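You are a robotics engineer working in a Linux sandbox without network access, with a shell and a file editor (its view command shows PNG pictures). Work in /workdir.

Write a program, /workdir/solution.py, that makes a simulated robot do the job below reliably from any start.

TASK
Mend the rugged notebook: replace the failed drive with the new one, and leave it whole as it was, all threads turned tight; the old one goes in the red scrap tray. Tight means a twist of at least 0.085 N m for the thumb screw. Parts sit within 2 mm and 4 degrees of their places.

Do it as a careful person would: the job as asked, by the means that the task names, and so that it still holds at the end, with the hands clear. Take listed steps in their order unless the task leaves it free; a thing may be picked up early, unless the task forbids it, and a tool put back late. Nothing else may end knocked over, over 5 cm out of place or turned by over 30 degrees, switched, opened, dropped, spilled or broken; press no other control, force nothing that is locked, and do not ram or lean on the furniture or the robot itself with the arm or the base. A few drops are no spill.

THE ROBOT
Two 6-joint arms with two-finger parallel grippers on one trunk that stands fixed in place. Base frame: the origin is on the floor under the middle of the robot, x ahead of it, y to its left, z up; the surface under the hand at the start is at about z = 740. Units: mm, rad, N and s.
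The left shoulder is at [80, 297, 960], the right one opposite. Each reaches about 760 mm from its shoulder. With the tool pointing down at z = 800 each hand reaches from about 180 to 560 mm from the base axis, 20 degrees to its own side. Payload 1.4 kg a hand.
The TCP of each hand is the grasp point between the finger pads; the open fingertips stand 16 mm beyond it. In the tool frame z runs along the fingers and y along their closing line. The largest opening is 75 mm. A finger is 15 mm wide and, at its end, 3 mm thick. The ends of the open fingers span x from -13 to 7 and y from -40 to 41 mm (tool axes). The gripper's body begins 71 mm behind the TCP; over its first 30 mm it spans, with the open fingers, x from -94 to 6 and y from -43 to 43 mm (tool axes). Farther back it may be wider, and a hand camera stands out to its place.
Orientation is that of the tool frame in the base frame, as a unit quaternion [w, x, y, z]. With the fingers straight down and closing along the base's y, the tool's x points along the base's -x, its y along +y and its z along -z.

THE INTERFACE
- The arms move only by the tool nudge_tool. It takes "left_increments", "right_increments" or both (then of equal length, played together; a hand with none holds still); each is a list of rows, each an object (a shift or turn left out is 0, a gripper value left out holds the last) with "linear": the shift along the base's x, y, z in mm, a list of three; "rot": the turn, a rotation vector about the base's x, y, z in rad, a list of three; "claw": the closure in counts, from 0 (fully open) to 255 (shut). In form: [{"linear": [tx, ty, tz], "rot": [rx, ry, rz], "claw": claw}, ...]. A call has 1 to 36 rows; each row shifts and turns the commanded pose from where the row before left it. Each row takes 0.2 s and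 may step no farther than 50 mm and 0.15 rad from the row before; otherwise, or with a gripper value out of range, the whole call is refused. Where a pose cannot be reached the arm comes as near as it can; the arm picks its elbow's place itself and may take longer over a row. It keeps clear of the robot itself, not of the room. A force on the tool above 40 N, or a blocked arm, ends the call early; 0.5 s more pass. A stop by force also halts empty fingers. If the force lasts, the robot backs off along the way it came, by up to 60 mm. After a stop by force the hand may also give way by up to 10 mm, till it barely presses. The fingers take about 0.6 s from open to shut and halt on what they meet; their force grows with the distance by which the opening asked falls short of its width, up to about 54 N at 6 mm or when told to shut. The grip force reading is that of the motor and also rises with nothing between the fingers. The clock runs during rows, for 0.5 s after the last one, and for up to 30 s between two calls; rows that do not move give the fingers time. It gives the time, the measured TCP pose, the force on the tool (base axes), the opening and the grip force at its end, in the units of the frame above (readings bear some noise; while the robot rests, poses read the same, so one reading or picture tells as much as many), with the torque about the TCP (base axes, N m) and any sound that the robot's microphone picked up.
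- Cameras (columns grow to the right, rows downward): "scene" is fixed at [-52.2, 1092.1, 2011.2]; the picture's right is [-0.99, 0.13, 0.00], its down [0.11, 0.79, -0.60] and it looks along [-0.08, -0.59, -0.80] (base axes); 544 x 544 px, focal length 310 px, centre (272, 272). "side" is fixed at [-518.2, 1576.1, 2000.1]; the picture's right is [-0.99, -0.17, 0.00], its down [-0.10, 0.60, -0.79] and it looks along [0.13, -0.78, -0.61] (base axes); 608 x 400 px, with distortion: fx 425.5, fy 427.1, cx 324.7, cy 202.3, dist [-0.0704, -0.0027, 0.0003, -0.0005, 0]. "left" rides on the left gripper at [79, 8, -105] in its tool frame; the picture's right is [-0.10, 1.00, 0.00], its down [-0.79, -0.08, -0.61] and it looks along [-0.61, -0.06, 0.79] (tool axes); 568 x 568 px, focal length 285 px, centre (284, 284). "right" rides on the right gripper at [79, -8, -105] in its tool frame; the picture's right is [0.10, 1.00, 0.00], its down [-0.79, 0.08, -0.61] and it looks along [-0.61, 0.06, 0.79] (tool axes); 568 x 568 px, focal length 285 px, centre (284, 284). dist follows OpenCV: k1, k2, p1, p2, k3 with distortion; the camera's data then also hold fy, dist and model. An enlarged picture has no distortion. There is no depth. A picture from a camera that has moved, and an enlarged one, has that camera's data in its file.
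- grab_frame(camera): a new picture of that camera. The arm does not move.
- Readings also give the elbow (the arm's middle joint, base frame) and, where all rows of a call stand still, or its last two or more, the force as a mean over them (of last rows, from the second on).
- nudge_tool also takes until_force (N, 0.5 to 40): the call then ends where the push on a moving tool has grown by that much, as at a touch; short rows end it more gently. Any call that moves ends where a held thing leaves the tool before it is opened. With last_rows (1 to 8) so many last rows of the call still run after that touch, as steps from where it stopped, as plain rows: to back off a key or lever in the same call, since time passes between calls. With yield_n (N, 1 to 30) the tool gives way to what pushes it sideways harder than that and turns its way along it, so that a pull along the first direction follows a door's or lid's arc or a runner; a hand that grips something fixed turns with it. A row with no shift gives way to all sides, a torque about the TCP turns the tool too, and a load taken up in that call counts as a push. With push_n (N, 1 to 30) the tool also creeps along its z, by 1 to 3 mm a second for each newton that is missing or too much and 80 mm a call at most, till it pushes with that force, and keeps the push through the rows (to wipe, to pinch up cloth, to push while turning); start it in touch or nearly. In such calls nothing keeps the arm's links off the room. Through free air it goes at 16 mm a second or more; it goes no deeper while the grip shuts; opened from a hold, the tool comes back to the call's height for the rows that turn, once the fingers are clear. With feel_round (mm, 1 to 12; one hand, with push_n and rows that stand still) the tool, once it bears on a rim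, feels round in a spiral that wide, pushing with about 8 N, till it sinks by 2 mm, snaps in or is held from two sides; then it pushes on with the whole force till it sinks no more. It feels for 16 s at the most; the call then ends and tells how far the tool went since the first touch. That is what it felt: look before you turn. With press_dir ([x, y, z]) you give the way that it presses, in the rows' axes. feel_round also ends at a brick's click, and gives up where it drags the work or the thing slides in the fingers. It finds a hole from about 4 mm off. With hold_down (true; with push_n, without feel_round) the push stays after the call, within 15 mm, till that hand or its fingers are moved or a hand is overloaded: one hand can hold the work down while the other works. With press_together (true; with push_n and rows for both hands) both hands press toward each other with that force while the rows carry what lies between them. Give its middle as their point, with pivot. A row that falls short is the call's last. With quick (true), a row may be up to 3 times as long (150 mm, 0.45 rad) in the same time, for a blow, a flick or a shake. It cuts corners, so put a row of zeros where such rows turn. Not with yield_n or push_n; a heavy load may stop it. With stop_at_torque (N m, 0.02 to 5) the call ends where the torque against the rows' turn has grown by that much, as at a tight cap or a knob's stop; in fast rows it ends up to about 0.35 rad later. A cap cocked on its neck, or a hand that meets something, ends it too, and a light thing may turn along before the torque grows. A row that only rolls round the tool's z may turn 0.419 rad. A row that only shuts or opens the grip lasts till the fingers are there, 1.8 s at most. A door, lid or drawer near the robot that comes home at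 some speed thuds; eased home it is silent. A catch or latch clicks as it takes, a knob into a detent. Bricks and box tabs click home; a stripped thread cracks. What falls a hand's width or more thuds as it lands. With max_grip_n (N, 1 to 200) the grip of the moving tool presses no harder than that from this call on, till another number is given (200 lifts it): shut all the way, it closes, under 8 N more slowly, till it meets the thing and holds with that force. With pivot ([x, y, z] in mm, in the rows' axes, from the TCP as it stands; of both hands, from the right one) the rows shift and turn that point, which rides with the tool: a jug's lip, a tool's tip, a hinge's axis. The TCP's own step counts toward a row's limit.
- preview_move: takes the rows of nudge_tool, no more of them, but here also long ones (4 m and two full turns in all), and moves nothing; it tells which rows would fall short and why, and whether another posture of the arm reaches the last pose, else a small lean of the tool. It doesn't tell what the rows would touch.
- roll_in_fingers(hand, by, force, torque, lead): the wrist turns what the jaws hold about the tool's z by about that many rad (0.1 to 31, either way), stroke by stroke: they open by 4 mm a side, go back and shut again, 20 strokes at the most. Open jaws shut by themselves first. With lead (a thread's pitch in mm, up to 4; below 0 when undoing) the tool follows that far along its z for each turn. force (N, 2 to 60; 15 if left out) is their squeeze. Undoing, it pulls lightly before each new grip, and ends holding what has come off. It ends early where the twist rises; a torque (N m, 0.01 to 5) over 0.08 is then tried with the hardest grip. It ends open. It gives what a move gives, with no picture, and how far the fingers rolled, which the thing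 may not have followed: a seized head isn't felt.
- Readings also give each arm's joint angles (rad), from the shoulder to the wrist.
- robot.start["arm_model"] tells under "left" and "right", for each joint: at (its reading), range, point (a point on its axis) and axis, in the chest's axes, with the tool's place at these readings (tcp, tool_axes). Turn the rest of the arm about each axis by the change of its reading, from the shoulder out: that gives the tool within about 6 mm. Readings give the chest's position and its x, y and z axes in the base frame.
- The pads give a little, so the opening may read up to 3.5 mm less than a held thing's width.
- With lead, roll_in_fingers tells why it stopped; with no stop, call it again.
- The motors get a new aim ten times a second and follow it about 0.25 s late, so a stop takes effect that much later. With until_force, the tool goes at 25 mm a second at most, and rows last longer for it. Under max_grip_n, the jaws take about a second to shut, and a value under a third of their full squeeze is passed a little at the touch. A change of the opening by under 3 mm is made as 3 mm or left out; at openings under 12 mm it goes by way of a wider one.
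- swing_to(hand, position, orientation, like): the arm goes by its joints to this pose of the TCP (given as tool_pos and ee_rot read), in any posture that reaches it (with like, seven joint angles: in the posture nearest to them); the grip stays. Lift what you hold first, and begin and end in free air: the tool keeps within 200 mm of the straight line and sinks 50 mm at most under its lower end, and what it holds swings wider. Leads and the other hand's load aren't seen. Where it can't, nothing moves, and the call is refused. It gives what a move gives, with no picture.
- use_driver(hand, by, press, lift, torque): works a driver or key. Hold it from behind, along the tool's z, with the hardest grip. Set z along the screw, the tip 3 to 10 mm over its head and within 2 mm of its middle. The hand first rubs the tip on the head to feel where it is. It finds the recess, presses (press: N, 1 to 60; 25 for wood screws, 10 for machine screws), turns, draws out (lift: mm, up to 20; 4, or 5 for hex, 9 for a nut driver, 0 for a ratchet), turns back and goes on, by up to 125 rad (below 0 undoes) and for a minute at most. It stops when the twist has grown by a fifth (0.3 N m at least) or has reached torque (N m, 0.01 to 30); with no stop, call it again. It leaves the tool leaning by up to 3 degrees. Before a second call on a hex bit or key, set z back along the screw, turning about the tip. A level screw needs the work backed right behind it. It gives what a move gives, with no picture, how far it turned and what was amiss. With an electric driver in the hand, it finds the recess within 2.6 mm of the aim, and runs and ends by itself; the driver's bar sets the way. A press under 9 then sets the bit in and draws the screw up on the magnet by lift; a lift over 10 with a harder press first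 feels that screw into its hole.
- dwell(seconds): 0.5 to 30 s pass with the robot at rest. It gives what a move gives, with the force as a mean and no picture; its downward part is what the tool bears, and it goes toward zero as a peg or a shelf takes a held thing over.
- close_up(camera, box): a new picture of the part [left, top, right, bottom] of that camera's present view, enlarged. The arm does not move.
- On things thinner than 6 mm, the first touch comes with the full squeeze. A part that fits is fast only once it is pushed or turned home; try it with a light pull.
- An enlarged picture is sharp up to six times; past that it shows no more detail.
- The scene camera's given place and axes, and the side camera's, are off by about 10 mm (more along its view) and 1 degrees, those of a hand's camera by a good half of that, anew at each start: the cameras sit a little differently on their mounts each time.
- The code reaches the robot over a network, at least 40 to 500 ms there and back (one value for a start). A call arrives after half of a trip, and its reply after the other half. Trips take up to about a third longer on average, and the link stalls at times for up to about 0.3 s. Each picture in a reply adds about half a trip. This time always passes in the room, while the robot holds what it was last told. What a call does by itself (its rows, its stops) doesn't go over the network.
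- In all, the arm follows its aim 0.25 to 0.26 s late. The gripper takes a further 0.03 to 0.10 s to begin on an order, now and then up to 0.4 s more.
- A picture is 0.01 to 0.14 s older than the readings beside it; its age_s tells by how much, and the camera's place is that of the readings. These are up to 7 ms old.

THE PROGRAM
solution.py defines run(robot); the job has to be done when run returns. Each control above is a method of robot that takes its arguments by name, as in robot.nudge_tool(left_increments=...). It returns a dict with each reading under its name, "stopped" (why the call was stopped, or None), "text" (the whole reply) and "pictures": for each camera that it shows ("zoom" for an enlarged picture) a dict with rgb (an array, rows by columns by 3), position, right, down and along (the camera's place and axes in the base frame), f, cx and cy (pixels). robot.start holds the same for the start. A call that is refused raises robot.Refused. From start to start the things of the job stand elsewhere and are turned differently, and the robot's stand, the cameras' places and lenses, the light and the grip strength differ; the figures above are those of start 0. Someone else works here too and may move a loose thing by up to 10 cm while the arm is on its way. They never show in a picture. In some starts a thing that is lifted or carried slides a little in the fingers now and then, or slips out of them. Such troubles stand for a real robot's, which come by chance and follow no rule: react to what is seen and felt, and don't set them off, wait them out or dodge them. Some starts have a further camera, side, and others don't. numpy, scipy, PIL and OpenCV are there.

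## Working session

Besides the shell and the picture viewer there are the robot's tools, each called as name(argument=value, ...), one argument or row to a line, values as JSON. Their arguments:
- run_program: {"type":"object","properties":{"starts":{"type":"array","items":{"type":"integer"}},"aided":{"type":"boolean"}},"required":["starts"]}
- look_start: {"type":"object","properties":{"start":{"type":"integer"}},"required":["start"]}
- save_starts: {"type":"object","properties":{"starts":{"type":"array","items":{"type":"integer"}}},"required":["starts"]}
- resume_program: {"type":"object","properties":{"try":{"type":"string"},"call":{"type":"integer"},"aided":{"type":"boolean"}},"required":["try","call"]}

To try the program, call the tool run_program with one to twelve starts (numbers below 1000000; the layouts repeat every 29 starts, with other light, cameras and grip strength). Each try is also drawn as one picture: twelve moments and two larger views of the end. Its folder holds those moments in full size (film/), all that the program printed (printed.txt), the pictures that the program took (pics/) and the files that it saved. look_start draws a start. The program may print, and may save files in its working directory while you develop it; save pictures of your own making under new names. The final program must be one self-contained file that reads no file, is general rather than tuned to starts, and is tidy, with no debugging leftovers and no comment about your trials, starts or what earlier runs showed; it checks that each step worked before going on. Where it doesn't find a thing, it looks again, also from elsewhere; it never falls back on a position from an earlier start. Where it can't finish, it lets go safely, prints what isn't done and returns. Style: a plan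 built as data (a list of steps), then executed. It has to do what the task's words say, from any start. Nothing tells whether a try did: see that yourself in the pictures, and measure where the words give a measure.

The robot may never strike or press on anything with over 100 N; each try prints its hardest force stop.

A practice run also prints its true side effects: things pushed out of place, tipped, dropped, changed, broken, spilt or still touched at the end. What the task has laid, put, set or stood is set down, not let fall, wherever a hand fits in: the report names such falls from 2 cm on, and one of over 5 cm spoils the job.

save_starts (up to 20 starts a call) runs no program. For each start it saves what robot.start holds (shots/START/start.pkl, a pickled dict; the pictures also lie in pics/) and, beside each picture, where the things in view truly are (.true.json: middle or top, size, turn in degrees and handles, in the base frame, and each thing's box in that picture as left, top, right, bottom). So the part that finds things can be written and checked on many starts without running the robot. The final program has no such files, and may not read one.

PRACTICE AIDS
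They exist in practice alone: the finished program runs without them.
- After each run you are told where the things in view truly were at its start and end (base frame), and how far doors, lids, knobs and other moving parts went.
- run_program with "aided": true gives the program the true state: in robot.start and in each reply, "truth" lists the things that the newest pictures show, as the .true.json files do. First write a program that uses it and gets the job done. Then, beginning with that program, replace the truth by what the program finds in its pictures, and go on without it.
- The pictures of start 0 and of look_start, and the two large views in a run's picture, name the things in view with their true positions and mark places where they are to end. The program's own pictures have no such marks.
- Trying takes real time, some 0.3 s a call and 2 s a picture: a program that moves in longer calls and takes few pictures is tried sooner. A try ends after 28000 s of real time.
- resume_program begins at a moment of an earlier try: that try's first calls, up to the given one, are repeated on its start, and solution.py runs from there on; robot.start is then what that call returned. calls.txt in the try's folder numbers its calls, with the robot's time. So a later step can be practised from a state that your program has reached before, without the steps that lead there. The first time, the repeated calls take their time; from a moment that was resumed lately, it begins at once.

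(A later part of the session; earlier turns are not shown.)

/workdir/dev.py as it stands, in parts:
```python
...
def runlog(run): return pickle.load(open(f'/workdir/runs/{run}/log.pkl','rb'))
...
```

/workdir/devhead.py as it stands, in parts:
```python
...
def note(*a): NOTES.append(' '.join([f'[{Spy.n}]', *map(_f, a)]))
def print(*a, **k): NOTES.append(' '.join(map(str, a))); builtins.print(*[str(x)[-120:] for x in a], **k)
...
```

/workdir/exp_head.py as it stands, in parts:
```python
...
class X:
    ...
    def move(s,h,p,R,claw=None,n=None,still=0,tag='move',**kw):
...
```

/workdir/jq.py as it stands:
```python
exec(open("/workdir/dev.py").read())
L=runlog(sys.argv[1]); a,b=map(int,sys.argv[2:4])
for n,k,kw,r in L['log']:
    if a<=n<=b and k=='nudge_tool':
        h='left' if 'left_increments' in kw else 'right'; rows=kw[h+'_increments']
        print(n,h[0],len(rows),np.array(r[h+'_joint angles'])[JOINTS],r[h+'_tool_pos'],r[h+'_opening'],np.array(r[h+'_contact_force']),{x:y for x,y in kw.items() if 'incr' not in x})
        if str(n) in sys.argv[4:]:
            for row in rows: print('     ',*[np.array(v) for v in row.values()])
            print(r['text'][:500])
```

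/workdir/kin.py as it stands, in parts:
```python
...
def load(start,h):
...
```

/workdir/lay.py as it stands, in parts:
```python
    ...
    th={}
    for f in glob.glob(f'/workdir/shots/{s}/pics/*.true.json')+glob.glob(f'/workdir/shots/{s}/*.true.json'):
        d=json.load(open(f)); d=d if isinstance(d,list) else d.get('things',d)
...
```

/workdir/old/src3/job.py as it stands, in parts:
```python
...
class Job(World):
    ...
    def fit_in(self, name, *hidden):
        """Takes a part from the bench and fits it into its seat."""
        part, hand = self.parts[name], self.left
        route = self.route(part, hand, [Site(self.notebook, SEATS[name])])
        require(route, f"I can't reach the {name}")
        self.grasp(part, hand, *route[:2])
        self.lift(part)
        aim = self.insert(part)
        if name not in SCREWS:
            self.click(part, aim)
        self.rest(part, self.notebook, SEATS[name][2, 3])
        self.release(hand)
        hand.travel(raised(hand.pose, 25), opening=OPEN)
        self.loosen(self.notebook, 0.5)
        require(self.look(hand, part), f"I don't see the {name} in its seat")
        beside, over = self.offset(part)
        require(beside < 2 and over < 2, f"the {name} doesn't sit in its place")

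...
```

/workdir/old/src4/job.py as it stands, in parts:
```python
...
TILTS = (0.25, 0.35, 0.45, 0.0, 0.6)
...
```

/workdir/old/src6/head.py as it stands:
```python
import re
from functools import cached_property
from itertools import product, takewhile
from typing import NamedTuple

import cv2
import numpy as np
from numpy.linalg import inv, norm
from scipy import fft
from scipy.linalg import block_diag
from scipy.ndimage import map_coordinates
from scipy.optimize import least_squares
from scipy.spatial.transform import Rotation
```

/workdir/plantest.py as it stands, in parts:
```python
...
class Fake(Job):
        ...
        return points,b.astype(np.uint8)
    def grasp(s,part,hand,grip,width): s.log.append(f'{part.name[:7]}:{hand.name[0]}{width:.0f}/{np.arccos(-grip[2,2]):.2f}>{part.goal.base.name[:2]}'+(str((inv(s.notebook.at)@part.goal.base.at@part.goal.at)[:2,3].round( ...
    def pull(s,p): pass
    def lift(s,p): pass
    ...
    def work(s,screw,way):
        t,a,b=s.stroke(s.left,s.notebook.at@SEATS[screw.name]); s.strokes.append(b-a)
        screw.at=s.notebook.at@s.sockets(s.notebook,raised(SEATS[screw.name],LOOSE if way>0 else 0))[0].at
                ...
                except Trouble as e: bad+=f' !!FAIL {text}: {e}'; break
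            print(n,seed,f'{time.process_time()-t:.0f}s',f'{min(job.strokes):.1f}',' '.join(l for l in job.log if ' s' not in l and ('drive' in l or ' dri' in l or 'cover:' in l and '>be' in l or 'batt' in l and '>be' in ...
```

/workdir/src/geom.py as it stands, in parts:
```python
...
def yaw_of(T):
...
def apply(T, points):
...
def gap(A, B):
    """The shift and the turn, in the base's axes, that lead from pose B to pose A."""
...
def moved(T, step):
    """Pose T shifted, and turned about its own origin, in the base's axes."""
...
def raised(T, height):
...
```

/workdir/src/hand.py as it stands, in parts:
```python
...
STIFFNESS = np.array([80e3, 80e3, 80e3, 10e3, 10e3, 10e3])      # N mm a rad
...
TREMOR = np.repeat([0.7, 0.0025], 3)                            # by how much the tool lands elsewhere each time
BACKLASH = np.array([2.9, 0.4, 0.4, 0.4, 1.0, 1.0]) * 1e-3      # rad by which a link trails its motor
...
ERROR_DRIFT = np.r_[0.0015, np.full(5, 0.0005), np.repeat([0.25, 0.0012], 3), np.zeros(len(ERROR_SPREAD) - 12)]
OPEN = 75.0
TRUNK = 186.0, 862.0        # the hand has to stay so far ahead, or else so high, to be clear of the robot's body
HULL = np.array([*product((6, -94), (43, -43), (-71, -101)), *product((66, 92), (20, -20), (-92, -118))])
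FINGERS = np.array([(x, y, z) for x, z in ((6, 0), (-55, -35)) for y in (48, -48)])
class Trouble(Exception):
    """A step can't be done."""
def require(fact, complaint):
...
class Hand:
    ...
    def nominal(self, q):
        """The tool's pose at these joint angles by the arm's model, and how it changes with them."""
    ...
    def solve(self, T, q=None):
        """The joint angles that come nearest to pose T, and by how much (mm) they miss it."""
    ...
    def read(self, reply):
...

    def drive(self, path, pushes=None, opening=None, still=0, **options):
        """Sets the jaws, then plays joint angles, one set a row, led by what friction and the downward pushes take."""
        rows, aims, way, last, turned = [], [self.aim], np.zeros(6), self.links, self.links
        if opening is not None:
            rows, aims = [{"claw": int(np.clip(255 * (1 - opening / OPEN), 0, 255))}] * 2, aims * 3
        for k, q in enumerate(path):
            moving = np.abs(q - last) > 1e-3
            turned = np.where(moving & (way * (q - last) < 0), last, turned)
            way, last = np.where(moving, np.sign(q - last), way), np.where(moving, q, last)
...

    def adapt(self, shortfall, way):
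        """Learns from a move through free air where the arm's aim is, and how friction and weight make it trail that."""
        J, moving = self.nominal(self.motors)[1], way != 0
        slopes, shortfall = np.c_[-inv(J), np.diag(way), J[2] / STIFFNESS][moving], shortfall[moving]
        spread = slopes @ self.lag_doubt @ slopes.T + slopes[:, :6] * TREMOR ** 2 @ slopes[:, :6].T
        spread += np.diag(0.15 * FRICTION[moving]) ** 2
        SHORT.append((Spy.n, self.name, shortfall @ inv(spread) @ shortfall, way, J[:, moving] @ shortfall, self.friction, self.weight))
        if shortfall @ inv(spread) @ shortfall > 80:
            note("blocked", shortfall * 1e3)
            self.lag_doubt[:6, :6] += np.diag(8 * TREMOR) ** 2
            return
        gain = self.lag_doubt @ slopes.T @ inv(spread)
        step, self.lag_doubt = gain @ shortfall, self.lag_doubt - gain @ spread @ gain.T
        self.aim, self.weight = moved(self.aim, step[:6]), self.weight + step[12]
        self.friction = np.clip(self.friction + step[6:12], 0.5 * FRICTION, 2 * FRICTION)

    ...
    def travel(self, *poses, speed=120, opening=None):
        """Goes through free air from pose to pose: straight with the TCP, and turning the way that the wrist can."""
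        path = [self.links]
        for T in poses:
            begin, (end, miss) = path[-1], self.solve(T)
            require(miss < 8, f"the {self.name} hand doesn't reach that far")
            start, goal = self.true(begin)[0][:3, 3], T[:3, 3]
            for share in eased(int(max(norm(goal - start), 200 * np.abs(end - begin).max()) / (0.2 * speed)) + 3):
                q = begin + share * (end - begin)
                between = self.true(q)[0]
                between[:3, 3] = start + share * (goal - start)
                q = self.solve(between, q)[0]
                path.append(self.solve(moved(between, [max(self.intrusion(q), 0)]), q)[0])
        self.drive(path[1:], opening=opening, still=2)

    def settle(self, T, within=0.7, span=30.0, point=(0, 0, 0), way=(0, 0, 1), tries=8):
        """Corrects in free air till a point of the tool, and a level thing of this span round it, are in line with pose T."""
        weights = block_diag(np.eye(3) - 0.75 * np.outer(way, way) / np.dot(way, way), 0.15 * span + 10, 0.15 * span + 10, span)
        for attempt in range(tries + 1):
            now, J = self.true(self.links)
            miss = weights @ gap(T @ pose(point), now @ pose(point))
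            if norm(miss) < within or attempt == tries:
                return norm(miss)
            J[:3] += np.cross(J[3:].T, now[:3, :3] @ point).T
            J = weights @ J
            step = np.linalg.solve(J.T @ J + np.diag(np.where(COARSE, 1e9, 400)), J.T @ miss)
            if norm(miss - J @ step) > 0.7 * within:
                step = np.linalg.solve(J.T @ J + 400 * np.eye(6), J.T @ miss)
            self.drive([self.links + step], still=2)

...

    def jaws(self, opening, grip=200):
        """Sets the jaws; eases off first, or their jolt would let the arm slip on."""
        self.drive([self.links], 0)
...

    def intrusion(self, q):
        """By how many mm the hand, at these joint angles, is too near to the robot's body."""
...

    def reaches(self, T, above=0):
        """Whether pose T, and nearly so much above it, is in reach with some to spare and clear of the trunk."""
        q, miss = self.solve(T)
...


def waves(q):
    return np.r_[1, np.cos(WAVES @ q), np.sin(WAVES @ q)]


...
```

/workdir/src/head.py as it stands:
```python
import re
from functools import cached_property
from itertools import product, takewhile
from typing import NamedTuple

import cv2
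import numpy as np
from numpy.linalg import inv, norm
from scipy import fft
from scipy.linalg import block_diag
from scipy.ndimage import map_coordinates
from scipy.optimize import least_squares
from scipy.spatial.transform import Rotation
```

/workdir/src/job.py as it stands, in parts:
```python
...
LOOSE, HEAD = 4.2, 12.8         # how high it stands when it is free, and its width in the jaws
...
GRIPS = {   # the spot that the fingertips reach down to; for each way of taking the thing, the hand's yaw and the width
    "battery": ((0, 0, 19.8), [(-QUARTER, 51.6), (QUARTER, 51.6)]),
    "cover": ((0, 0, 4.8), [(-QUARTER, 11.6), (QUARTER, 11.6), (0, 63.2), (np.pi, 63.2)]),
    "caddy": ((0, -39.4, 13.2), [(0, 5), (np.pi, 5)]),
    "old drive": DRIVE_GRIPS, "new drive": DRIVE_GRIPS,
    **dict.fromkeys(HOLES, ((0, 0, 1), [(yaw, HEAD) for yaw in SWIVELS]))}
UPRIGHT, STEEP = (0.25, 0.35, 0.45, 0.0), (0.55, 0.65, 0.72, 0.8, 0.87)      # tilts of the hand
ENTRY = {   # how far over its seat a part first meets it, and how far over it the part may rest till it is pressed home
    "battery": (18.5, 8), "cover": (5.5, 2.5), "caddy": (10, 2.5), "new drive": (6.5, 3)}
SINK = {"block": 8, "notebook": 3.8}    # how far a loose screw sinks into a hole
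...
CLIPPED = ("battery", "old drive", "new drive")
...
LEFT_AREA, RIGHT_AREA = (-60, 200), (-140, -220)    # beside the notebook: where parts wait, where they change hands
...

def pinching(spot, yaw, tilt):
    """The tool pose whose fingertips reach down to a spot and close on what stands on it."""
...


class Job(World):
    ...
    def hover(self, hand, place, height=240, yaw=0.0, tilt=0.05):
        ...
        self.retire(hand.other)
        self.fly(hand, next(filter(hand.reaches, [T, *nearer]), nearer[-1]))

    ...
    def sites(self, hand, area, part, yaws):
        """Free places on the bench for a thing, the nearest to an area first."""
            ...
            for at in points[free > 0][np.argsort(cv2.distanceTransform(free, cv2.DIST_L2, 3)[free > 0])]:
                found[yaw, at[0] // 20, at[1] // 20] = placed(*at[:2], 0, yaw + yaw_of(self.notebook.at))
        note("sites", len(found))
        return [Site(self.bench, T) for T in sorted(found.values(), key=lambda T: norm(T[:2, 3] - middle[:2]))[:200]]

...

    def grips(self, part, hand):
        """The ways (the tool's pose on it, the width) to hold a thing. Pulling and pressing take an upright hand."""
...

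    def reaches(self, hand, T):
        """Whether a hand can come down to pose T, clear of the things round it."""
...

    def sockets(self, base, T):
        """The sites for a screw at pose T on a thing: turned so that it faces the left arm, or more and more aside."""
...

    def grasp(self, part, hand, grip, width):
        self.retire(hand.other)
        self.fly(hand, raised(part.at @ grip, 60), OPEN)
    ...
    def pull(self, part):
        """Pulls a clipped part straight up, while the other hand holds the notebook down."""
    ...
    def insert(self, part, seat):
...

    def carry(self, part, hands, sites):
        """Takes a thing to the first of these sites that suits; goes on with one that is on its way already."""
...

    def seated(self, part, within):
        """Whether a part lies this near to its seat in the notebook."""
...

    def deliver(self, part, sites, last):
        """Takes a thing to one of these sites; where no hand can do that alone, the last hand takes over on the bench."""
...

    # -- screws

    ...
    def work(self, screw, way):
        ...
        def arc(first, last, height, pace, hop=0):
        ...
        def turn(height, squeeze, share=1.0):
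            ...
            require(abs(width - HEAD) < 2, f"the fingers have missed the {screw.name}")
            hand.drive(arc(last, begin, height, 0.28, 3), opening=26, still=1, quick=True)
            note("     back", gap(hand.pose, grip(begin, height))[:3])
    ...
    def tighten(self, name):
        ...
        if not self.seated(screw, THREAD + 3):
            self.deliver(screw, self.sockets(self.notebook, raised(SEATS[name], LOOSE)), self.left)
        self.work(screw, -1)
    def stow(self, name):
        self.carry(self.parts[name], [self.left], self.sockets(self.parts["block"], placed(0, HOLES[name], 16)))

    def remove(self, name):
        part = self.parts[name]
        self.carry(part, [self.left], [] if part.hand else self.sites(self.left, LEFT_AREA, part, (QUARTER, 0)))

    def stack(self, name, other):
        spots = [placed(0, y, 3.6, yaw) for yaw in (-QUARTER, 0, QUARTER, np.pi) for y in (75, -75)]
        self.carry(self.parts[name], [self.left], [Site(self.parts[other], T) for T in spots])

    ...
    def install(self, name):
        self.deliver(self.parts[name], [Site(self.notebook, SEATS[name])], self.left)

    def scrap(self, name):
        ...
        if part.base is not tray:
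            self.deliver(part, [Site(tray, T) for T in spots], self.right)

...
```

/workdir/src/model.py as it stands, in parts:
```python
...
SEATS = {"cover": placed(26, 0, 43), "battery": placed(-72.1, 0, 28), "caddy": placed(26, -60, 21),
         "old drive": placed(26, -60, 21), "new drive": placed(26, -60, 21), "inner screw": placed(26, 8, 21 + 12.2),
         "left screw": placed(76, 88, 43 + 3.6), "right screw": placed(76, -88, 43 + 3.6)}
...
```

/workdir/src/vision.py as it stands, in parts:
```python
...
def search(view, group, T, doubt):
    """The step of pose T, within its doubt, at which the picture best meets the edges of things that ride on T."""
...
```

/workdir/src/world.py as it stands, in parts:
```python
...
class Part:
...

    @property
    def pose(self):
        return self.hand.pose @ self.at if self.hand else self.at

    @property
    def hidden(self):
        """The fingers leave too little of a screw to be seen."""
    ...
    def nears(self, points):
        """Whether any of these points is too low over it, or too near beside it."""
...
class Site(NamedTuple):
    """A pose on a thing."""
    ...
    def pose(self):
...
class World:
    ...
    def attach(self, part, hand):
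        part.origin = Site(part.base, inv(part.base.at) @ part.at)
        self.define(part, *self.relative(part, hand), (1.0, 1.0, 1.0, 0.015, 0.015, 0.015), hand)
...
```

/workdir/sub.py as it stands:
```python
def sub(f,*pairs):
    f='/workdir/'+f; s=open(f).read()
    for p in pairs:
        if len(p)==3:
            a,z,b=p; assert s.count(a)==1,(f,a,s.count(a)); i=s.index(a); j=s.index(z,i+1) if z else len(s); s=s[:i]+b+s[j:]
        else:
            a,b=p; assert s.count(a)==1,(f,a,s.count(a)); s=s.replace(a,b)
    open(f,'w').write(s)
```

View /tmp/a.png

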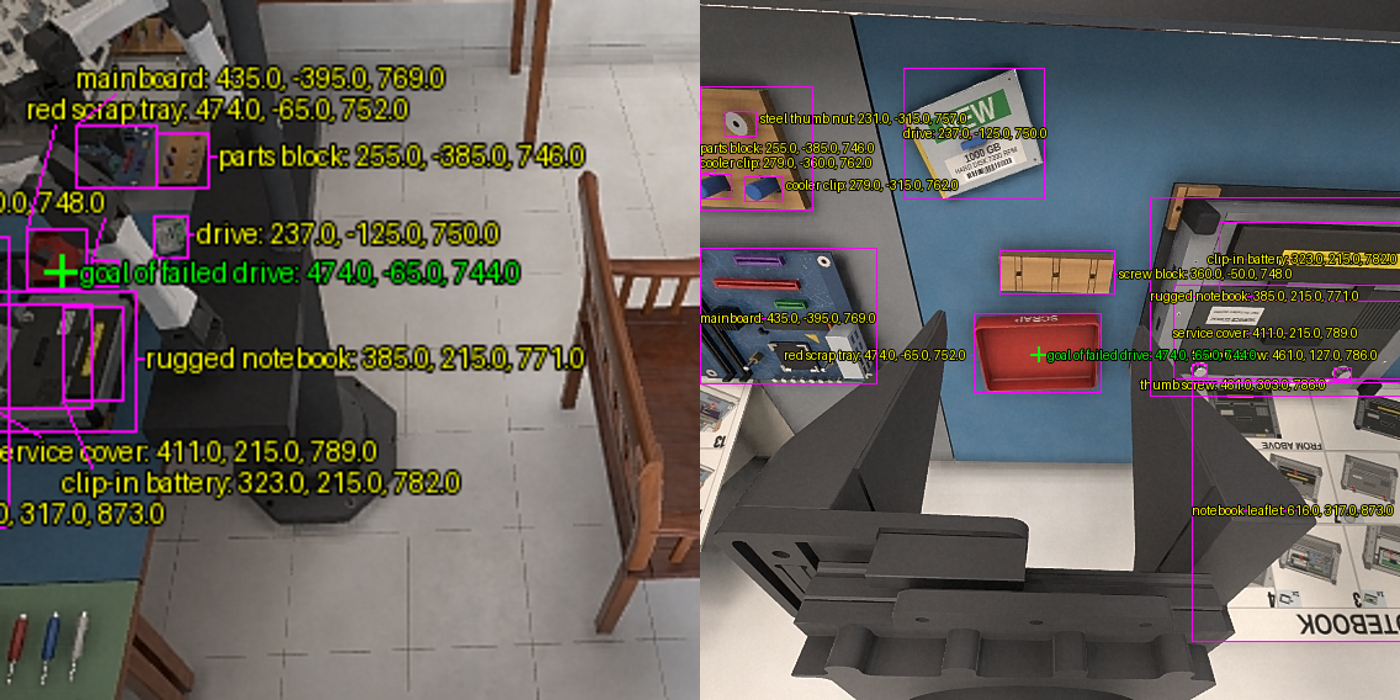

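```bash
cd /workdir && mkdir -p old && cp -r src old/src7 && cat > /tmp/ed.py <<'EOF'
import sys; sys.path.insert(0,'/workdir')
from sub import sub
sub('src/hand.py',
('    def drive(self, path,','    def adapt(self','''    def send(self, rows, **options):
        """Plays rows; tells how many have run, for one that falls a little short is the last."""
        for first in range(0, len(rows), 36):
            reply = self.robot.nudge_tool(**{self.name + "_increments": rows[first:first + 36]}, **options)
            self.read(reply)
            self.heard += reply.get("heard", "")
            for row in rows[first:first + 36]:
                self.aim = moved(self.aim, row.get("linear", []) + row.get("rot", []))
            short = re.search(r"\\(row (\\d+):.*short by ([\\d.]+) mm and ([\\d.]+) rad", reply["text"])
            if reply["stopped"]:
                self.halt(reply)
                self.other.halt(reply)
                raise Trouble(reply["stopped"])
            if short:
                self.halt(reply)
                require(float(short[2]) < 5 and float(short[3]) < 0.11, f"the {self.name} hand has fallen short")
                return first + int(short[1])
        return len(rows)

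    def halt(self, reply):
        """After a call that has ended early, the arm aims at about where it is."""
        self.read(reply)
        self.aim = self.read_pose
        self.lag_doubt[:6, :6] += np.diag(10 * TREMOR) ** 2

    def drive(self, path, pushes=None, opening=None, still=0, **options):
        """Sets the jaws, then plays joint angles, one set a row, led by what friction and the downward pushes take."""
        rows = [] if opening is None else [{"claw": int(np.clip(255 * (1 - opening / OPEN), 0, 255))}] * 2
        forces = np.broadcast_to(0 if pushes is None else pushes, len(path))
        starts, aim, way, last, turned = [], self.aim, np.zeros(6), self.links, self.links
        for q, force in zip(path, forces):
            moving = np.abs(q - last) > 1e-3
            turned = np.where(moving & (way * (q - last) < 0), last, turned)
            way, last = np.where(moving, np.sign(q - last), way), np.where(moving, q, last)
            motors = q + np.where(way, way * BACKLASH, -self.play)
            lead = way * self.friction - (force - self.weight) * self.nominal(q)[1][2] / STIFFNESS
            step = gap(self.nominal(motors + lead)[0], aim)
            count = int(max(norm(step[:3]) / 48, norm(step[3:]) / 0.145) / (3 if options.get("quick") else 1)) + 1
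            starts, aim = starts + [len(rows)], moved(aim, step)
            rows += [{"linear": list(step[:3] / count), "rot": list(step[3:] / count)}] * count
        done = np.searchsorted(starts, self.send(rows + [{"linear": [0, 0, 0]}] * still, **options))
        if done < len(path):
            return self.drive(path[done:], None if pushes is None else forces[done:], still=still, **options)
        self.play = np.clip(turned - self.motors, -BACKLASH, BACKLASH)
        if pushes is None and way.any():
            self.adapt(motors - self.motors, way)

'''),
('require(miss < 8, f"the','require(miss < 25, f"the'),
('self.drive([self.links + step], still=2)','self.drive([np.clip(self.links + step, *self.limits.T)], still=2)'),
('    def reaches(self, T, above=0):','\n\ndef waves','''    def ease(self, T, above=0):
        """How much the elbow has to spare (rad) at pose T; 0 if that, or a pose so much above it, is out of reach."""
        q, miss = self.solve(T)
        if miss > 0.3 or q[2] < STRETCHED or self.intrusion(q) > 0:
            return 0
        high, miss = self.solve(raised(T, above), q)
        return q[2] - STRETCHED if miss < 4.5 and self.intrusion(high) <= 0 else 0
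'''),
('OPEN = 75.0\n','OPEN = 75.0\nSTRETCHED = 0.58            # with less than this at the elbow, the arm is too near to straight to be steered well\n'),
)
sub('src/job.py',
('next(filter(hand.reaches,','next(filter(hand.ease,'),
('    def grips(self, part, hand):','    def sockets(self','''    def ease(self, hand, T):
        """How easily a hand comes down to pose T; 0 if it can't, or not clear of the things round it."""
        things = (part for part in self.parts.values() if part.base or part is self.bench)
        return 0 if any(part.nears(apply(T, HULL)) for part in things) else min(hand.ease(T, 65), 0.5)

    def grips(self, part, hand, *sites):
        """The ways in which a hand can hold a thing at all these sites, the best first. Clips take an upright hand."""
        spot, ways = GRIPS[part.name]
        clips = part.name in CLIPPED and any(site.base is self.notebook for site in sites)
        grips = [Grip(pinching(spot, yaw, tilt), width, cost + 1.6 * (tilt - TILTS[0]) ** 2)
                 for (yaw, width, cost), tilt in product(ways, TILTS[:4] if clips else TILTS)]
        merits = {}
        for k, grip in enumerate(grips):
            eases = list(takewhile(bool, (self.ease(hand, site.pose @ grip.at) for site in sites)))
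            if len(eases) == len(sites):
                merits[k] = min(eases) - grip.cost
        return [grips[k] for k in sorted(merits, key=merits.get, reverse=True)]

'''),
)
EOF
sed -n 1,5p lay.py; grep -n "self.route\|self.grips\|reaches" src/*.py
```

```text
import json,glob
LAY={}
for s in range(29):
    th={}
    for f in glob.glob(f'/workdir/shots/{s}/pics/*.true.json')+glob.glob(f'/workdir/shots/{s}/*.true.json'):
src/hand.py:251:    def reaches(self, T, above=0):
src/job.py:67:        self.fly(hand, next(filter(hand.reaches, [T, *nearer]), nearer[-1]))
src/job.py:153:    def reaches(self, hand, T):
src/job.py:156:        return not any(part.nears(apply(T, HULL)) for part in things) and hand.reaches(T, 65)
src/job.py:161:            grips = [(grip, width) for grip, width in self.grips(part, hand) if self.reaches(hand, part.at @ grip)]
src/job.py:164:                    if self.reaches(hand, site.pose @ grip):
src/job.py:352:            route = self.route(part, hands, sites)
src/job.py:368:        if part.goal.base is self.bench if part.hand else not self.route(part, hands, sites):
src/job.py:370:            grips = (grip for grip, _ in self.grips(part, last) if any(self.reaches(last, site.pose @ grip) for site in sites))
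src/job.py:371:            self.carry(part, [last.other], (stop for grip in grips for stop in stops if self.reaches(last, stop.pose @ grip)))
src/job.py:384:                ends += list(takewhile(lambda yaw: hand.reaches(seat @ pinching((0, 0, 20), yaw, tilt)), yaws))[-1:]
src/world.py:181:        for reaches in ((5, 4, 3), (2, 2)):
src/world.py:185:            for reach in reaches:
```

```bash
cd /workdir && export OMP_NUM_THREADS=1 && python - <<'EOF'
s=open('/tmp/ed.py').read()
s=s[:s.index("sub('src/job.py',")]
exec(s)
sub('src/job.py',
('next(filter(hand.reaches,','next(filter(hand.ease,'),
('UPRIGHT, STEEP = (0.25, 0.35, 0.45, 0.0), (0.55, 0.65, 0.72, 0.8, 0.87)      # tilts of the hand\n',
 'UPRIGHT, SLANTED = (0.25, 0.35, 0.45, 0.0), (0.55, 0.65, 0.72, 0.8, 0.87, -0.2)      # tilts of the hand\n'),
('def pinching(spot','''class Grip(NamedTuple):
    """A way to hold a thing: the hand, the tool's pose on the thing, its tilt, the width, and the reach to spare."""
    hand: Hand
    at: np.ndarray
    tilt: float
    width: float
    ease: float = 0.5


def pinching(spot'''),
('    def grips(self, part, hand):','    def sockets(self','''    def ease(self, grip, site):
        """How easily a hand comes down to a grip at a site; 0 if it can't, or not clear of the things round it."""
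        T, things = site.pose @ grip.at, (part for part in self.parts.values() if part.base or part is self.bench)
        return 0 if any(part.nears(apply(T, HULL)) for part in things) else grip.hand.ease(T, 65)

    def grips(self, part, site, among=None):
        """The grips that suit a thing at a site, the best first. The notebook is the left hand's; its clips take that upright."""
        spot, ways = GRIPS[part.name]
        if among is None:
            among = [Grip(hand, pinching(spot, yaw, tilt), tilt, width)
                     for hand, (yaw, width), tilt in product(self.hands, ways, UPRIGHT + SLANTED)]
        if site.base is self.notebook:
            among = [grip for grip in among if grip.hand is self.left and (grip.tilt in UPRIGHT or part.name not in CLIPPED)]
        among = (grip._replace(ease=min(grip.ease, self.ease(grip, site))) for grip in among)
        return sorted((grip for grip in among if grip.ease),
                      key=lambda grip: 1.6 * (grip.tilt - UPRIGHT[0]) ** 2 + 0.5 * (grip.width != ways[0][1]) - grip.ease)

    def route(self, part, sites):
        """The first of these sites to which a hand can take a thing, and the grip for that; None if there is none."""
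        grips = self.grips(part, part.site)
        return next(((site, grip) for site in sites for grip in self.grips(part, site, grips)), None)

'''),
('    def grasp(self, part, hand, grip, width):\n','    def grasp(self, part, hand, grip, width):\n'),
('    def carry(self, part, hands, sites):','    def seated(self','''    def carry(self, part, sites):
        """Takes a thing to the first of these sites that suits; goes on with one that is on its way already."""
        if part.hand is None:
            route = self.route(part, sites)
            require(route, f"I find no way for the {part.name}")
            part.goal, grip = route
            note("route", part.name, grip.hand.name, grip.width, grip.tilt, grip.ease, part.goal.base.name, part.goal.at[:3, 3], yaw_of(part.goal.at))
            clipped = part.name in CLIPPED and self.seated(part, 10)
            self.grasp(part, grip.hand, grip.at, grip.width)
            (self.pull if clipped else self.lift)(part)
        (self.insert if part.goal.base.name in SINK else self.put)(part, part.goal)

'''),
('    def deliver(self, part, sites, last):','    # -- screws','''    def deliver(self, part, sites):
        """Takes a thing to one of these sites; where that can't be done in one go, by way of a stop on the bench."""
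        if part.goal.base is self.bench if part.hand else not self.route(part, sites):
            stops = [] if part.hand else self.sites(self.right, RIGHT_AREA, part, np.arange(-1.5, 1.6, 0.5))
            grips = (grip for site in sites for grip in self.grips(part, site))
            self.carry(part, (stop for grip in grips for stop in stops if self.ease(grip, stop) > 0.15))
        self.carry(part, sites)

'''),
('hand.reaches(seat @ pinching((0, 0, 20), yaw, tilt)), yaws))','hand.ease(seat @ pinching((0, 0, 20), yaw, tilt)) > 0.12, yaws))'),
('self.deliver(screw, self.sockets(self.notebook, raised(SEATS[name], LOOSE)), self.left)','self.deliver(screw, self.sockets(self.notebook, raised(SEATS[name], LOOSE)))'),
('self.carry(self.parts[name], [self.left], self.sockets(','self.carry(self.parts[name], self.sockets('),
('self.carry(part, [self.left], [] if part.hand','self.carry(part, [] if part.hand'),
('self.carry(self.parts[name], [self.left], [Site(','self.carry(self.parts[name], [Site('),
('[Site(self.notebook, SEATS[name])], self.left)','[Site(self.notebook, SEATS[name])])'),
('[Site(tray, T) for T in spots], self.right)','[Site(tray, T) for T in spots])'),
)
sub('src/world.py',
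('''    @property
    def hidden(self):''','''    @property
    def site(self):
        return Site(self.base, inv(self.base.at) @ self.at)

    @property
    def hidden(self):'''),
('part.origin = Site(part.base, inv(part.base.at) @ part.at)','part.origin = part.site'))
sub('plantest.py',
("    def grasp(s,part,hand,grip,width):","    def pull(s,p)","""    def grasp(s,part,hand,grip,width): s.log.append(f'{part.name[:3]}:{hand.name[0]}{width:.0f}/{np.arccos(-grip[2,2]):.2f}({hand.solve(part.at@grip)[0][2]:.1f},{hand.solve(part.goal.pose@grip)[0][2]:.1f})>{part.goal.base.name[:2]}'.replace('0.','.')+(str((inv(s.notebook.at)@part.goal.base.at@part.goal.at)[:2,3].round().astype(int)).replace(' ',',').replace(',,',',') if part.goal.base is s.bench and 'dri' in part.name else ''))
"""),
("s.strokes.append(b-a)","s.strokes.append((round(b-a,1),t))"),
("            print(n,seed,f'{time",None,"""            print(n,seed,f'{time.process_time()-t:.0f}s','%.1f/%.2f'%min(job.strokes),' '.join(l for l in job.log if l[:3] in os.environ.get('W','old new').split()),bad,flush=True)
"""))
EOF
W="bat lef rig inn cov cad" python plantest.py 0 0 1 2 3 11 13 & python plantest.py 1 > /tmp/p1.txt; wait; cat /tmp/p1.txt
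```

```text
0 0 27s 2.0/0.72 bat:l52/.25(1.6,1.6)>be lef:l13/.65(1.5,1.2)>bl rig:l13/.55(1.1,1.2)>bl cov:l12/.35(.9,1.5)>be inn:l13/.45(1.5,1.2)>bl cad:l5/.45(1.2,2.1)>co cad:l5/.45(2.1,1.2)>no inn:l13/.45(1.2,1.5)>no cov:l12/.35(1.5,.9)>no lef:l13/.65(1.2,1.5)>no rig:l13/.55(1.2,1.1)>no bat:l52/.25(1.6,1.6)>no 
1 0 25s 3.0/0.25 bat:l52/.25(2.1,2.2)>be lef:l13/.45(1.8,1.0)>bl rig:l13/.35(1.3,1.1)>bl cov:l12/.25(1.6,1.9)>be inn:l13/.25(1.7,1.1)>bl cad:l5/.25(1.4,2.3)>co cad:l5/.25(2.3,1.4)>no inn:l13/.25(1.1,1.7)>no cov:l12/.25(1.9,1.6)>no lef:l13/.45(1.0,1.8)>no rig:l13/.35(1.1,1.3)>no bat:l52/.25(2.2,2.1)>no 
2 0 25s 2.0/0.65 bat:l52/.25(1.7,2.0)>be lef:l13/.72(1.8,1.0)>bl rig:l13/.65(1.3,1.1)>bl cov:l12/.25(1.1,1.9)>be inn:l13/.55(1.7,1.1)>bl cad:l5/.45(1.2,2.5)>co cad:l5/.45(2.5,1.2)>no inn:l13/.55(1.1,1.7)>no cov:l12/.25(1.9,1.1)>no lef:l13/.72(1.0,1.8)>no rig:l13/.65(1.1,1.3)>no bat:l52/.25(2.0,1.7)>no 
3 0 26s 2.4/0.65 bat:l52/.25(1.8,2.0)>be lef:l13/.55(1.6,1.0)>bl rig:l13/.45(1.1,1.0)>bl cov:l12/.25(1.2,1.8)>be inn:l13/.45(1.7,1.3)>bl cad:l5/.35(1.2,2.3)>co cad:l5/.35(2.3,1.2)>no inn:l13/.45(1.3,1.7)>no cov:l12/.25(1.8,1.2)>no lef:l13/.55(1.0,1.6)>no rig:l13/.45(1.0,1.1)>no bat:l52/.25(2.0,1.8)>no 
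11 0 27s 2.6/0.55 bat:l52/.25(1.9,1.9)>be lef:l13/.45(1.5,1.1)>bl rig:l13/.35(1.1,1.1)>bl cov:l12/.25(1.3,1.6)>be inn:l13/.25(1.4,1.1)>bl cad:l5/.25(1.2,2.1)>co cad:l5/.25(2.1,1.2)>no inn:l13/.25(1.1,1.4)>no cov:l12/.25(1.6,1.3)>no lef:l13/.45(1.1,1.5)>no rig:l13/.35(1.1,1.1)>no bat:l52/.25(1.9,1.9)>no 
13 0 24s 3.0/0.25 bat:l52/.25(2.3,2.4)>be lef:l13/.25(1.8,1.2)>bl rig:l13/.25(1.6,1.4)>bl cov:l12/.25(1.9,2.0)>be inn:l13/.25(2.0,1.6)>bl cad:l5/.20(1.1,2.0)>co cad:l5/.20(2.0,1.1)>no inn:l13/.25(1.6,2.0)>no cov:l12/.25(2.0,1.9)>no lef:l13/.25(1.2,1.8)>no rig:l13/.25(1.4,1.6)>no bat:l52/.25(2.4,2.3)>no 
Still running in the background as job /tmp/bash_jobs.1000/5b6241aa6083 (pid 3943).
```

```bash
cd /workdir && sleep 200; cat /tmp/p1.txt
```

```text
0 1 26s 1.9/0.65 old:l5/.45(1.0,2.0)>be[-176,-180] old:r22/.72(1.9,1.1)>tr new:l5/.45(1.4,1.0)>no 
1 1 27s 2.8/0.35 old:l5/.45(1.5,.6)>tr new:l5/.25(1.1,1.4)>no 
2 1 26s 2.0/0.65 old:l5/.35(1.2,1.8)>be[-172,-156] old:r5/.35(2.1,1.0)>tr new:l5/.35(1.1,1.2)>no 
3 1 26s 2.3/0.65 old:l5/.25(1.1,2.0)>be[-180,-128] old:r22/.35(1.6,1.1)>tr new:l5/.25(1.3,1.1)>no 
4 1 58s 2.0/0.65 old:l5/.45(1.0,2.1)>be[-172,-136] old:r22/.55(1.4,.8)>tr new:l5/.00(1.1,.9)>no 
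5 1 27s 2.8/0.25 old:l5/.45(1.6,.8)>tr new:l5/.25(1.2,1.2)>no 
6 1 22s 3.0/0.25 old:l5/.45(1.5,.7)>tr new:l5/.00(1.1,1.2)>no 
7 1 21s 3.0/0.25 old:l5/.45(1.6,.9)>tr new:l5/.25(1.1,1.5)>no 
8 1 27s 2.7/0.25 old:l5/.45(1.6,.7)>tr new:l5/.25(1.2,1.5)>no 
9 1 24s 2.1/0.65 old:l5/.45(1.2,.6)>tr new:l5/.25(.9,1.0)>no 
10 1 20s 3.0/0.25 old:l5/.45(1.5,.8)>tr new:r5/.00(2.2,2.0)>be[-136,-224] new:l5/.25(1.6,1.4)>no 
11 1 23s 2.3/0.45 old:l22/.45(1.6,.7)>tr new:l5/.25(1.1,1.2)>no 
12 1 23s 1.9/0.65 old:l5/.35(1.1,1.3)>be[-132,-212] old:r5/.25(2.0,.8)>tr new:l22/.45(.8,1.3)>no 
13 1 21s 3.0/0.25 old:l5/.45(1.9,.7)>tr new:l5/.25(1.2,1.7)>no 
14 1 29s 3.0/0.25 old:l5/.45(1.5,.6)>tr new:l22/.25(1.1,1.5)>no 
15 1 23s 2.2/0.45 old:l5/.45(1.2,.7)>tr new:l5/.25(1.3,1.1)>no 
16 1 67s 2.1/0.65 old:l5/.35(1.1,1.9)>be[-176,-136] old:r5/.45(2.1,.6)>tr new:l5/.45(1.1,1.2)>no 
17 1 21s 2.0/0.72 old:l5/.45(.9,1.8)>be[-136,-220] old:r22/.72(2.1,.8)>tr new:l5/.45(1.2,.9)>no 
18 1 21s 3.0/0.25 old:l5/.45(1.6,.8)>tr new:l5/.00(1.1,1.5)>no 
19 1 27s 2.1/0.72 old:l5/.45(1.0,1.2)>be[-140,-224] old:r5/.35(2.2,.9)>tr new:r5/.25(2.4,2.1)>be[-136,-224] new:l5/.45(1.5,1.0)>no 
20 1 23s 2.2/0.72 old:l5/.35(1.1,1.3)>be[-128,-208] old:r22/.55(2.2,1.1)>tr new:r22/.20(1.7,2.2)>be[-148,-220] new:l5/.35(1.3,1.1)>no 
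21 1 25s 1.8/0.72 old:l5/.45(.9,1.9)>be[-176,-120] old:r5/.55(2.1,1.1)>tr new:r5/.25(2.2,2.0)>be[-136,-224] new:l5/.45(1.4,.9)>no 
22 1 27s 3.0/0.25 old:l5/.45(1.6,.8)>tr new:l5/.00(1.1,1.3)>no 
23 1 19s 3.0/0.25 old:l5/.45(1.7,.6)>tr new:l5/.25(1.6,1.4)>no 
24 1 23s 1.9/0.72 old:l5/.45(1.1,1.9)>be[-176,-156] old:r5/.45(2.1,.9)>tr new:r5/.25(2.1,2.1)>be[-140,-232] new:l5/.35(.9,1.0)>no 
25 1 25s 1.9/0.65 old:l5/.45(1.0,1.8)>be[-172,-156] old:r5/.55(2.2,.9)>tr new:l5/.45(.9,1.0)>no 
26 1 27s 3.0/0.25 old:l22/.45(1.7,.9)>be[-148,-372] old:r22/.25(2.4,1.1)>tr new:l5/.25(1.2,1.4)>no 
27 1 20s 2.8/0.25 old:l5/.45(1.5,.6)>tr new:l5/.25(1.5,1.3)>no 
28 1 19s 1.9/0.65 old:l22/.45(1.3,.6)>tr new:r5/.25(2.4,2.2)>be[-136,-224] new:l5/.45(1.5,1.1)>no 
```

```bash
cd /workdir && export OMP_NUM_THREADS=1 && python - <<'EOF'
from sub import sub
sub('src/head.py',('from itertools import product, takewhile','from itertools import islice, product, takewhile'))
sub('src/job.py',
('class Grip(NamedTuple):','def pinching(spot','''class Grip(NamedTuple):
    """A way to hold a thing."""
    hand: Hand
    at: np.ndarray      # the tool's pose on the thing
    width: float
    upright: bool
    flaw: float         # how much less safely it holds than the best way
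    ease: float = 0.5   # the reach that the arm has to spare

    @property
    def cost(self):
        return self.flaw - self.ease


'''),
('    def grips(self, part, site, among=None):','    def sockets(self','''    def grips(self, part, site, among=None):
        """The grips that suit a thing at a site, the best first. The notebook is for the left hand, upright at its clips."""
        spot, ways = GRIPS[part.name]
        if among is None:
            among = [Grip(hand, pinching(spot, yaw, tilt), width, tilt in UPRIGHT,
                          1.6 * (tilt - UPRIGHT[0]) ** 2 + 0.5 * (width != ways[0][1]))
                     for hand, (yaw, width), tilt in product(self.hands, ways, UPRIGHT + SLANTED)]
        if site.base is self.notebook:
            among = [grip for grip in among if grip.hand is self.left and (grip.upright or part.name not in CLIPPED)]
        among = (grip._replace(ease=min(grip.ease, self.ease(grip, site))) for grip in among)
        return sorted((grip for grip in among if grip.ease), key=lambda grip: grip.cost)

    def route(self, part, sites):
        """Of the first few sites to which a hand can take a thing, the easiest, and the grip; None if there is none."""
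        among = self.grips(part, part.site)
        routes = islice(((site, grip) for site in sites for grip in self.grips(part, site, among)[:1]), 4)
        return min(routes, key=lambda route: round(route[1].cost, 1), default=None)

    def stop(self, part, sites):
        """The site on the bench at which a thing is best gripped anew on its way to one of these sites."""
        legs = self.grips(part, part.site), next(filter(None, (self.grips(part, site) for site in sites)), [])
        stops = self.sites(self.right, RIGHT_AREA, part, np.arange(-1.5, 1.6, 0.5))
        return sorted(stops, key=lambda stop: sum(min((grip.cost for grip in self.grips(part, stop, leg)), default=9)
                                                  for leg in legs) + norm(stop.at - stops[0].at) / 400)[:1]

'''),
('            stops = [] if part.hand else self.sites(self.right','        self.carry(part, sites)\n\n    # -- screws','''            self.carry(part, [] if part.hand else self.stop(part, sites))
'''),
('at[0] // 20, at[1] // 20]','at[0] // 30, at[1] // 30]'),('middle[:2]))[:200]]','middle[:2]))[:100]]'),
)
EOF
(timeout 560 python plantest.py 1 0 2 3 4 10 12 16 > /tmp/p1.txt &  timeout 560 python plantest.py 1 17 19 20 21 24 25 26 28 > /tmp/p2.txt; wait); cat /tmp/p1.txt /tmp/p2.txt
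```

```text
Traceback (most recent call last):
  File "/workdir/plantest.py", line 43, in <module>
    try: action(job,*args)
         ~~~~~~^^^^^^^^^^^
  File "<string>", line 1449, in remove
  File "<string>", line 1348, in carry
AttributeError: 'Grip' object has no attribute 'tilt'
Traceback (most recent call last):
  File "/workdir/plantest.py", line 43, in <module>
    try: action(job,*args)
         ~~~~~~^^^^^^^^^^^
  File "<string>", line 1449, in remove
  File "<string>", line 1348, in carry
AttributeError: 'Grip' object has no attribute 'tilt'
```

```bash
cd /workdir && export OMP_NUM_THREADS=1 && sed -i 's/grip.width, grip.tilt, grip.ease/grip.width, np.arccos(-grip.at[2, 2]), grip.ease/' src/job.py
(timeout 560 python plantest.py 1 0 2 3 4 10 12 16 > /tmp/p1.txt &  timeout 560 python plantest.py 1 17 19 20 21 24 25 26 28 > /tmp/p2.txt; wait); cat /tmp/p1.txt /tmp/p2.txt
```

```text
0 1 34s 1.9/0.65 old:l5/.45(1.0,2.0)>be[-176,-180] old:r22/.65(1.9,1.1)>tr new:l5/.45(1.4,1.0)>no 
2 1 41s 2.0/0.65 old:l5/.35(1.2,1.9)>be[-176,-152] old:r5/.35(2.1,1.0)>tr new:l5/.35(1.1,1.2)>no 
3 1 45s 2.3/0.65 old:l5/.25(1.1,2.0)>be[-176,-124] old:r22/.35(1.6,1.1)>tr new:l5/.25(1.3,1.1)>no 
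4 1 68s 2.0/0.65 old:l5/.45(1.0,2.1)>be[-172,-136] old:r22/.55(1.4,.8)>tr new:l5/.00(1.1,.9)>no 
10 1 66s 3.0/0.25 old:l5/.45(1.5,1.0)>tr new:r5/.00(2.2,2.0)>be[-136,-224] new:l5/.25(1.6,1.4)>no 
12 1 39s 1.9/0.65 old:l5/.35(1.1,1.5)>be[-152,-220] old:r5/.25(2.0,.9)>tr new:l22/.45(.8,1.3)>no 
16 1 37s 2.1/0.65 old:l5/.35(1.1,2.0)>be[-176,-116] old:r5/.25(1.9,1.2)>tr new:l5/.45(1.1,1.2)>no 
17 1 39s 2.0/0.72 old:l5/.45(.9,1.8)>be[-136,-220] old:r22/.72(2.1,1.0)>tr new:l5/.45(1.2,.9)>no 
19 1 82s 2.1/0.72 old:l5/.45(1.0,1.2)>be[-148,-220] old:r5/.35(2.3,.9)>tr new:r5/.25(2.4,2.1)>be[-136,-224] new:l5/.45(1.5,1.0)>no 
20 1 70s 2.2/0.72 old:l5/.35(1.1,1.5)>be[-160,-204] old:r22/.55(2.3,1.1)>tr new:r5/.25(2.1,2.2)>be[-148,-232] new:l5/.35(1.2,1.1)>no 
21 1 83s 1.8/0.72 old:l5/.45(.9,1.9)>be[-176,-116] old:r5/.35(1.9,1.1)>tr new:r5/.25(2.2,2.0)>be[-136,-224] new:l5/.45(1.4,.9)>no 
24 1 76s 1.9/0.72 old:l5/.45(1.1,1.9)>be[-176,-160] old:r5/.45(2.2,1.1)>tr new:r5/.25(2.1,2.0)>be[-136,-232] new:l5/.45(1.4,1.1)>no 
25 1 39s 1.9/0.65 old:l5/.45(1.0,1.8)>be[-176,-148] old:r5/.45(2.1,1.0)>tr new:l5/.45(.9,1.0)>no 
26 1 38s 3.0/0.25 old:l5/.25(1.4,2.2)>be[-176,-80] old:r5/.00(1.2,1.0)>tr new:l5/.25(1.2,1.4)>no 
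28 1 59s 1.9/0.65 old:l5/.45(1.1,.8)>tr new:r5/.25(2.4,2.2)>be[-136,-224] new:l5/.45(1.5,1.1)>no 
```

```bash
cd /workdir && export OMP_NUM_THREADS=1 && cat > /tmp/l.py <<'EOF'
exec(open("/workdir/dev.py").read())
for run in sys.argv[1:]:
    L=runlog(run); aim=None; out=[]
    for n,k,kw,r in L['log']:
        if n in L['views']: aim=L['views'][n][1]['hands'][0]['aim']
        if k!='nudge_tool' or 'left_increments' not in kw: continue
        w,x,y,z=r['left_ee_rot']; T=pose(r['left_tool_pos'],Rotation.from_quat([x,y,z,w]).as_rotvec())
        msg='short by' in r['text']
        if aim is not None:
            g=gap(aim,last)
            if kw['left_increments'][0].get('claw')==166 and kw.get('quick'): out.append(f"{1000*norm(g[3:]):.0f}{'!' if msg else ''}")
            for row in kw['left_increments']: aim=moved(aim,np.r_[row.get('linear',[0,0,0]),row.get('rot',[0,0,0])])
        last=T
        if msg or r['stopped']: aim=None
    print(run,' '.join(out))
EOF
python /tmp/l.py 044_start32 044_start30 044_start36 044_start50; python jq.py 044_start32 213 215 215
```

```text
044_start32 19 33 31 30 35 32 31 29 32 27 35 37 25 32 32 30 34 61! 70 48 45 42 42 42 48 44 41 44 38 42 45 36 29 32 33 35 30 19 32 35 36 33 33 33 38 37 34 29 38 38 34 34 41 38 36 30 34 29 36 30 29 33 35 32 36 34 38 45 50 47 50 46 53 41 35 37 32 41 35 41 42 39 37 40 38 42 46 44 44 66! 50 53! 43 42 55! 46 53! 43 56 47 56! 46 41 41 41 43 44 41 38 39 38 43 41 42 44 46 40 44 38 38 33 84! 41 82 72! 35 74!
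044_start30 17 38 35 32 37 32 35 36 34 41 35 29 35 31 36 28 33 43 34 34 32 38 32 36 31 35 33 32 34 35 28 33 32 34 17 26 29 28 25 25 26 32 28 26 27 24 30 27 28 27 26 29 28 29 31 29 30 27 28 27 31 28 31 38 45 43 42 56 42 52 36 28 31 33 34 34 34 35 31 33 33 32 36 43 45 43 49! 37 52! 33 36 31 34 37 32 32 33 36 35 36 39 46 47 47 49 50 46 54
044_start36 28 24 27 25 24 22 25 25 26 28 25 25 22 27 25 27 24 33 23 27 31 29 30 31 35 32 23 27 31 30 29 34 35 31 34 25 21 23 26 25 30 29 26 28 29 25 24 22 22 22 25 23 25 23 19 25 25 23 23 25 23 19 26 28 28 27 32 33 47 34 44 28 20 26 21 25 24 25 22 23 18 23 22 26 34 36 29 41 36 27 26 27 24 30 24 23 27 28 26 25 26 28 35 31 34 37 44
044_start50 41 29 29 29 28 29 30 31 27 33 29 28 28 24 33 32 27 67 35 38 40 39 47! 74 48 43 42 38 46 47 49 56! 58 33 39 39 39 42 38 39 32 33 33 29 32 35 39 33 33 28 31 33 35 31 36 29 34 32 35 28 33 30 29 24 27 26 26 30 25 22 26 23 29 24 27 38 43 35 29 29 35 26 32 28 34 28 28 21 26 33 28 33 30 47 44 33 35 40 46 51 48 50 48 41 46 54 48 46 45 42 43 46 47 53 48 38 33 45 38 39 74 63 54! 34 78 72
213 l 4 [ 0.36  1.19  0.65  1.09  1.12 -1.21] [567.2, 72.0, 811.9] 25.8 [-5.8  2.3 -1.2] {}
214 l 14 [0.44 0.92 1.2  0.52 1.66 0.25] [557.5, 70.6, 811.6] 12.6 [-4.5  2.4  2.2] {'max_grip_n': 200, 'quick': False}
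215 l 9 [0.44 0.92 1.2  0.52 1.66 0.24] [558.2, 71.1, 812.9] 26.5 [ 1.2 -0.2  0.2] {'quick': True}
      166
      166
      [14.87  2.47 25.11] [-0.03 -0.07 -0.24]
      [-1.58  1.69 -9.1 ] [ 0.02  0.01 -0.24]
      [0.74 0.62 0.15] [ 0.01 -0.01 -0.24]
      [ 0.92  0.41 -0.42] [ 0.01 -0.01 -0.24]
      [ 1.21  0.02 -1.01] [ 0.01 -0.01 -0.24]
      [ 2.03 -0.88 -2.3 ] [ 0.01 -0.01 -0.24]
      [0 0 0]
time_s: 497.7
left_tool_pos: [558.2, 71.1, 812.9]
left_ee_rot: [0.249, 0.082, 0.964, -0.042]
left_contact_force: [1.2, -0.2, 0.2]
left_torque: [0.01, 0.06, 0.02]
left_opening: 26.5
left_grasp_force: 0.0
left_joint angles: [0.438, 0.916, 0.0, 1.203, 0.522, 1.662, 0.244]
left_elbow: [268.1, 202.0, 1121.0]
left hand out of reach, approached as far as the arm can: row 1 (row 1: the arm can't take that pose from this posture; short by 0.0 mm and 0.052 rad)
right_tool_pos: [316.7, -422.0, 980.0]
right
```

```bash
cd /workdir && export OMP_NUM_THREADS=1 && python - <<'EOF'
from sub import sub
sub('src/hand.py',('    def jaws(self, opening, grip=200):','    def intrusion(','''    def relax(self):
        """Takes the strain out of the joints, which would else slip on as the jaws move."""
        self.drive([self.links], 0)

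    def jaws(self, opening, grip=200):
        self.relax()
        self.drive([], opening=opening, still=1, max_grip_n=grip)

'''))
sub('src/job.py',('''            hand.drive(arc(last, begin, height, 0.28, 3)''','''            hand.relax()
            hand.drive(arc(last, begin, height, 0.28, 3)'''))
EOF
cat > d42.py <<'EOF'
exec(open("/workdir/dev.py").read())
for run in ('044_start42','044_start38'):
    L=runlog(run)
    job=load(None,L['marks']['13']); part=job.parts['new drive']
    for g in job.grips(part,part.site): print(g.hand.name,g.width,np.arccos(-g.at[2,2]).round(2),round(g.ease,2),round(g.cost,2))
    r=job.route(part,[Site(job.notebook,SEATS['new drive'])]); print('direct',r and (r[1].width,np.arccos(-r[1].at[2,2]),r[1].ease))
EOF
python d42.py; python build.py
```

```text
right 5.2 0.2 0.5 -0.18
left 22 0.55 0.5 0.14
left 22 0.65 0.5 0.26
left 22 0.2 0.5 0.32
right 22 0.2 0.5 0.32
left 22 0.72 0.5 0.35
direct None
right 5.2 0.25 0.5 -0.5
right 5.2 0.35 0.5 -0.48
right 5.2 0.45 0.5 -0.44
right 5.2 0.0 0.5 -0.4
right 5.2 0.55 0.5 -0.36
right 5.2 0.65 0.5 -0.24
right 5.2 0.2 0.5 -0.18
right 5.2 0.72 0.5 -0.15
left 5.2 0.25 0.11 -0.11
left 5.2 0.35 0.11 -0.09
left 5.2 0.45 0.09 -0.03
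right 5.2 0.8 0.5 -0.02
left 5.2 0.0 0.11 -0.01
left 5.2 0.35 0.03 -0.01
right 22 0.25 0.5 0.0
left 22 0.35 0.5 0.02
right 22 0.35 0.5 0.02
left 22 0.45 0.5 0.06
right 22 0.45 0.5 0.06
right 22 0.0 0.5 0.1
right 5.2 0.87 0.5 0.12
left 22 0.25 0.37 0.13
left 22 0.55 0.5 0.14
right 22 0.55 0.5 0.14
left 22 0.65 0.5 0.26
right 22 0.65 0.5 0.26
left 5.2 0.2 0.06 0.27
right 22 0.2 0.5 0.32
left 22 0.72 0.5 0.35
right 22 0.72 0.5 0.35
left 22 0.8 0.5 0.48
right 22 0.8 0.5 0.48
left 22 0.87 0.5 0.62
right 22 0.87 0.5 0.62
direct (5.2, np.float64(0.2500000000000002), np.float64(0.11074251747361907))
```

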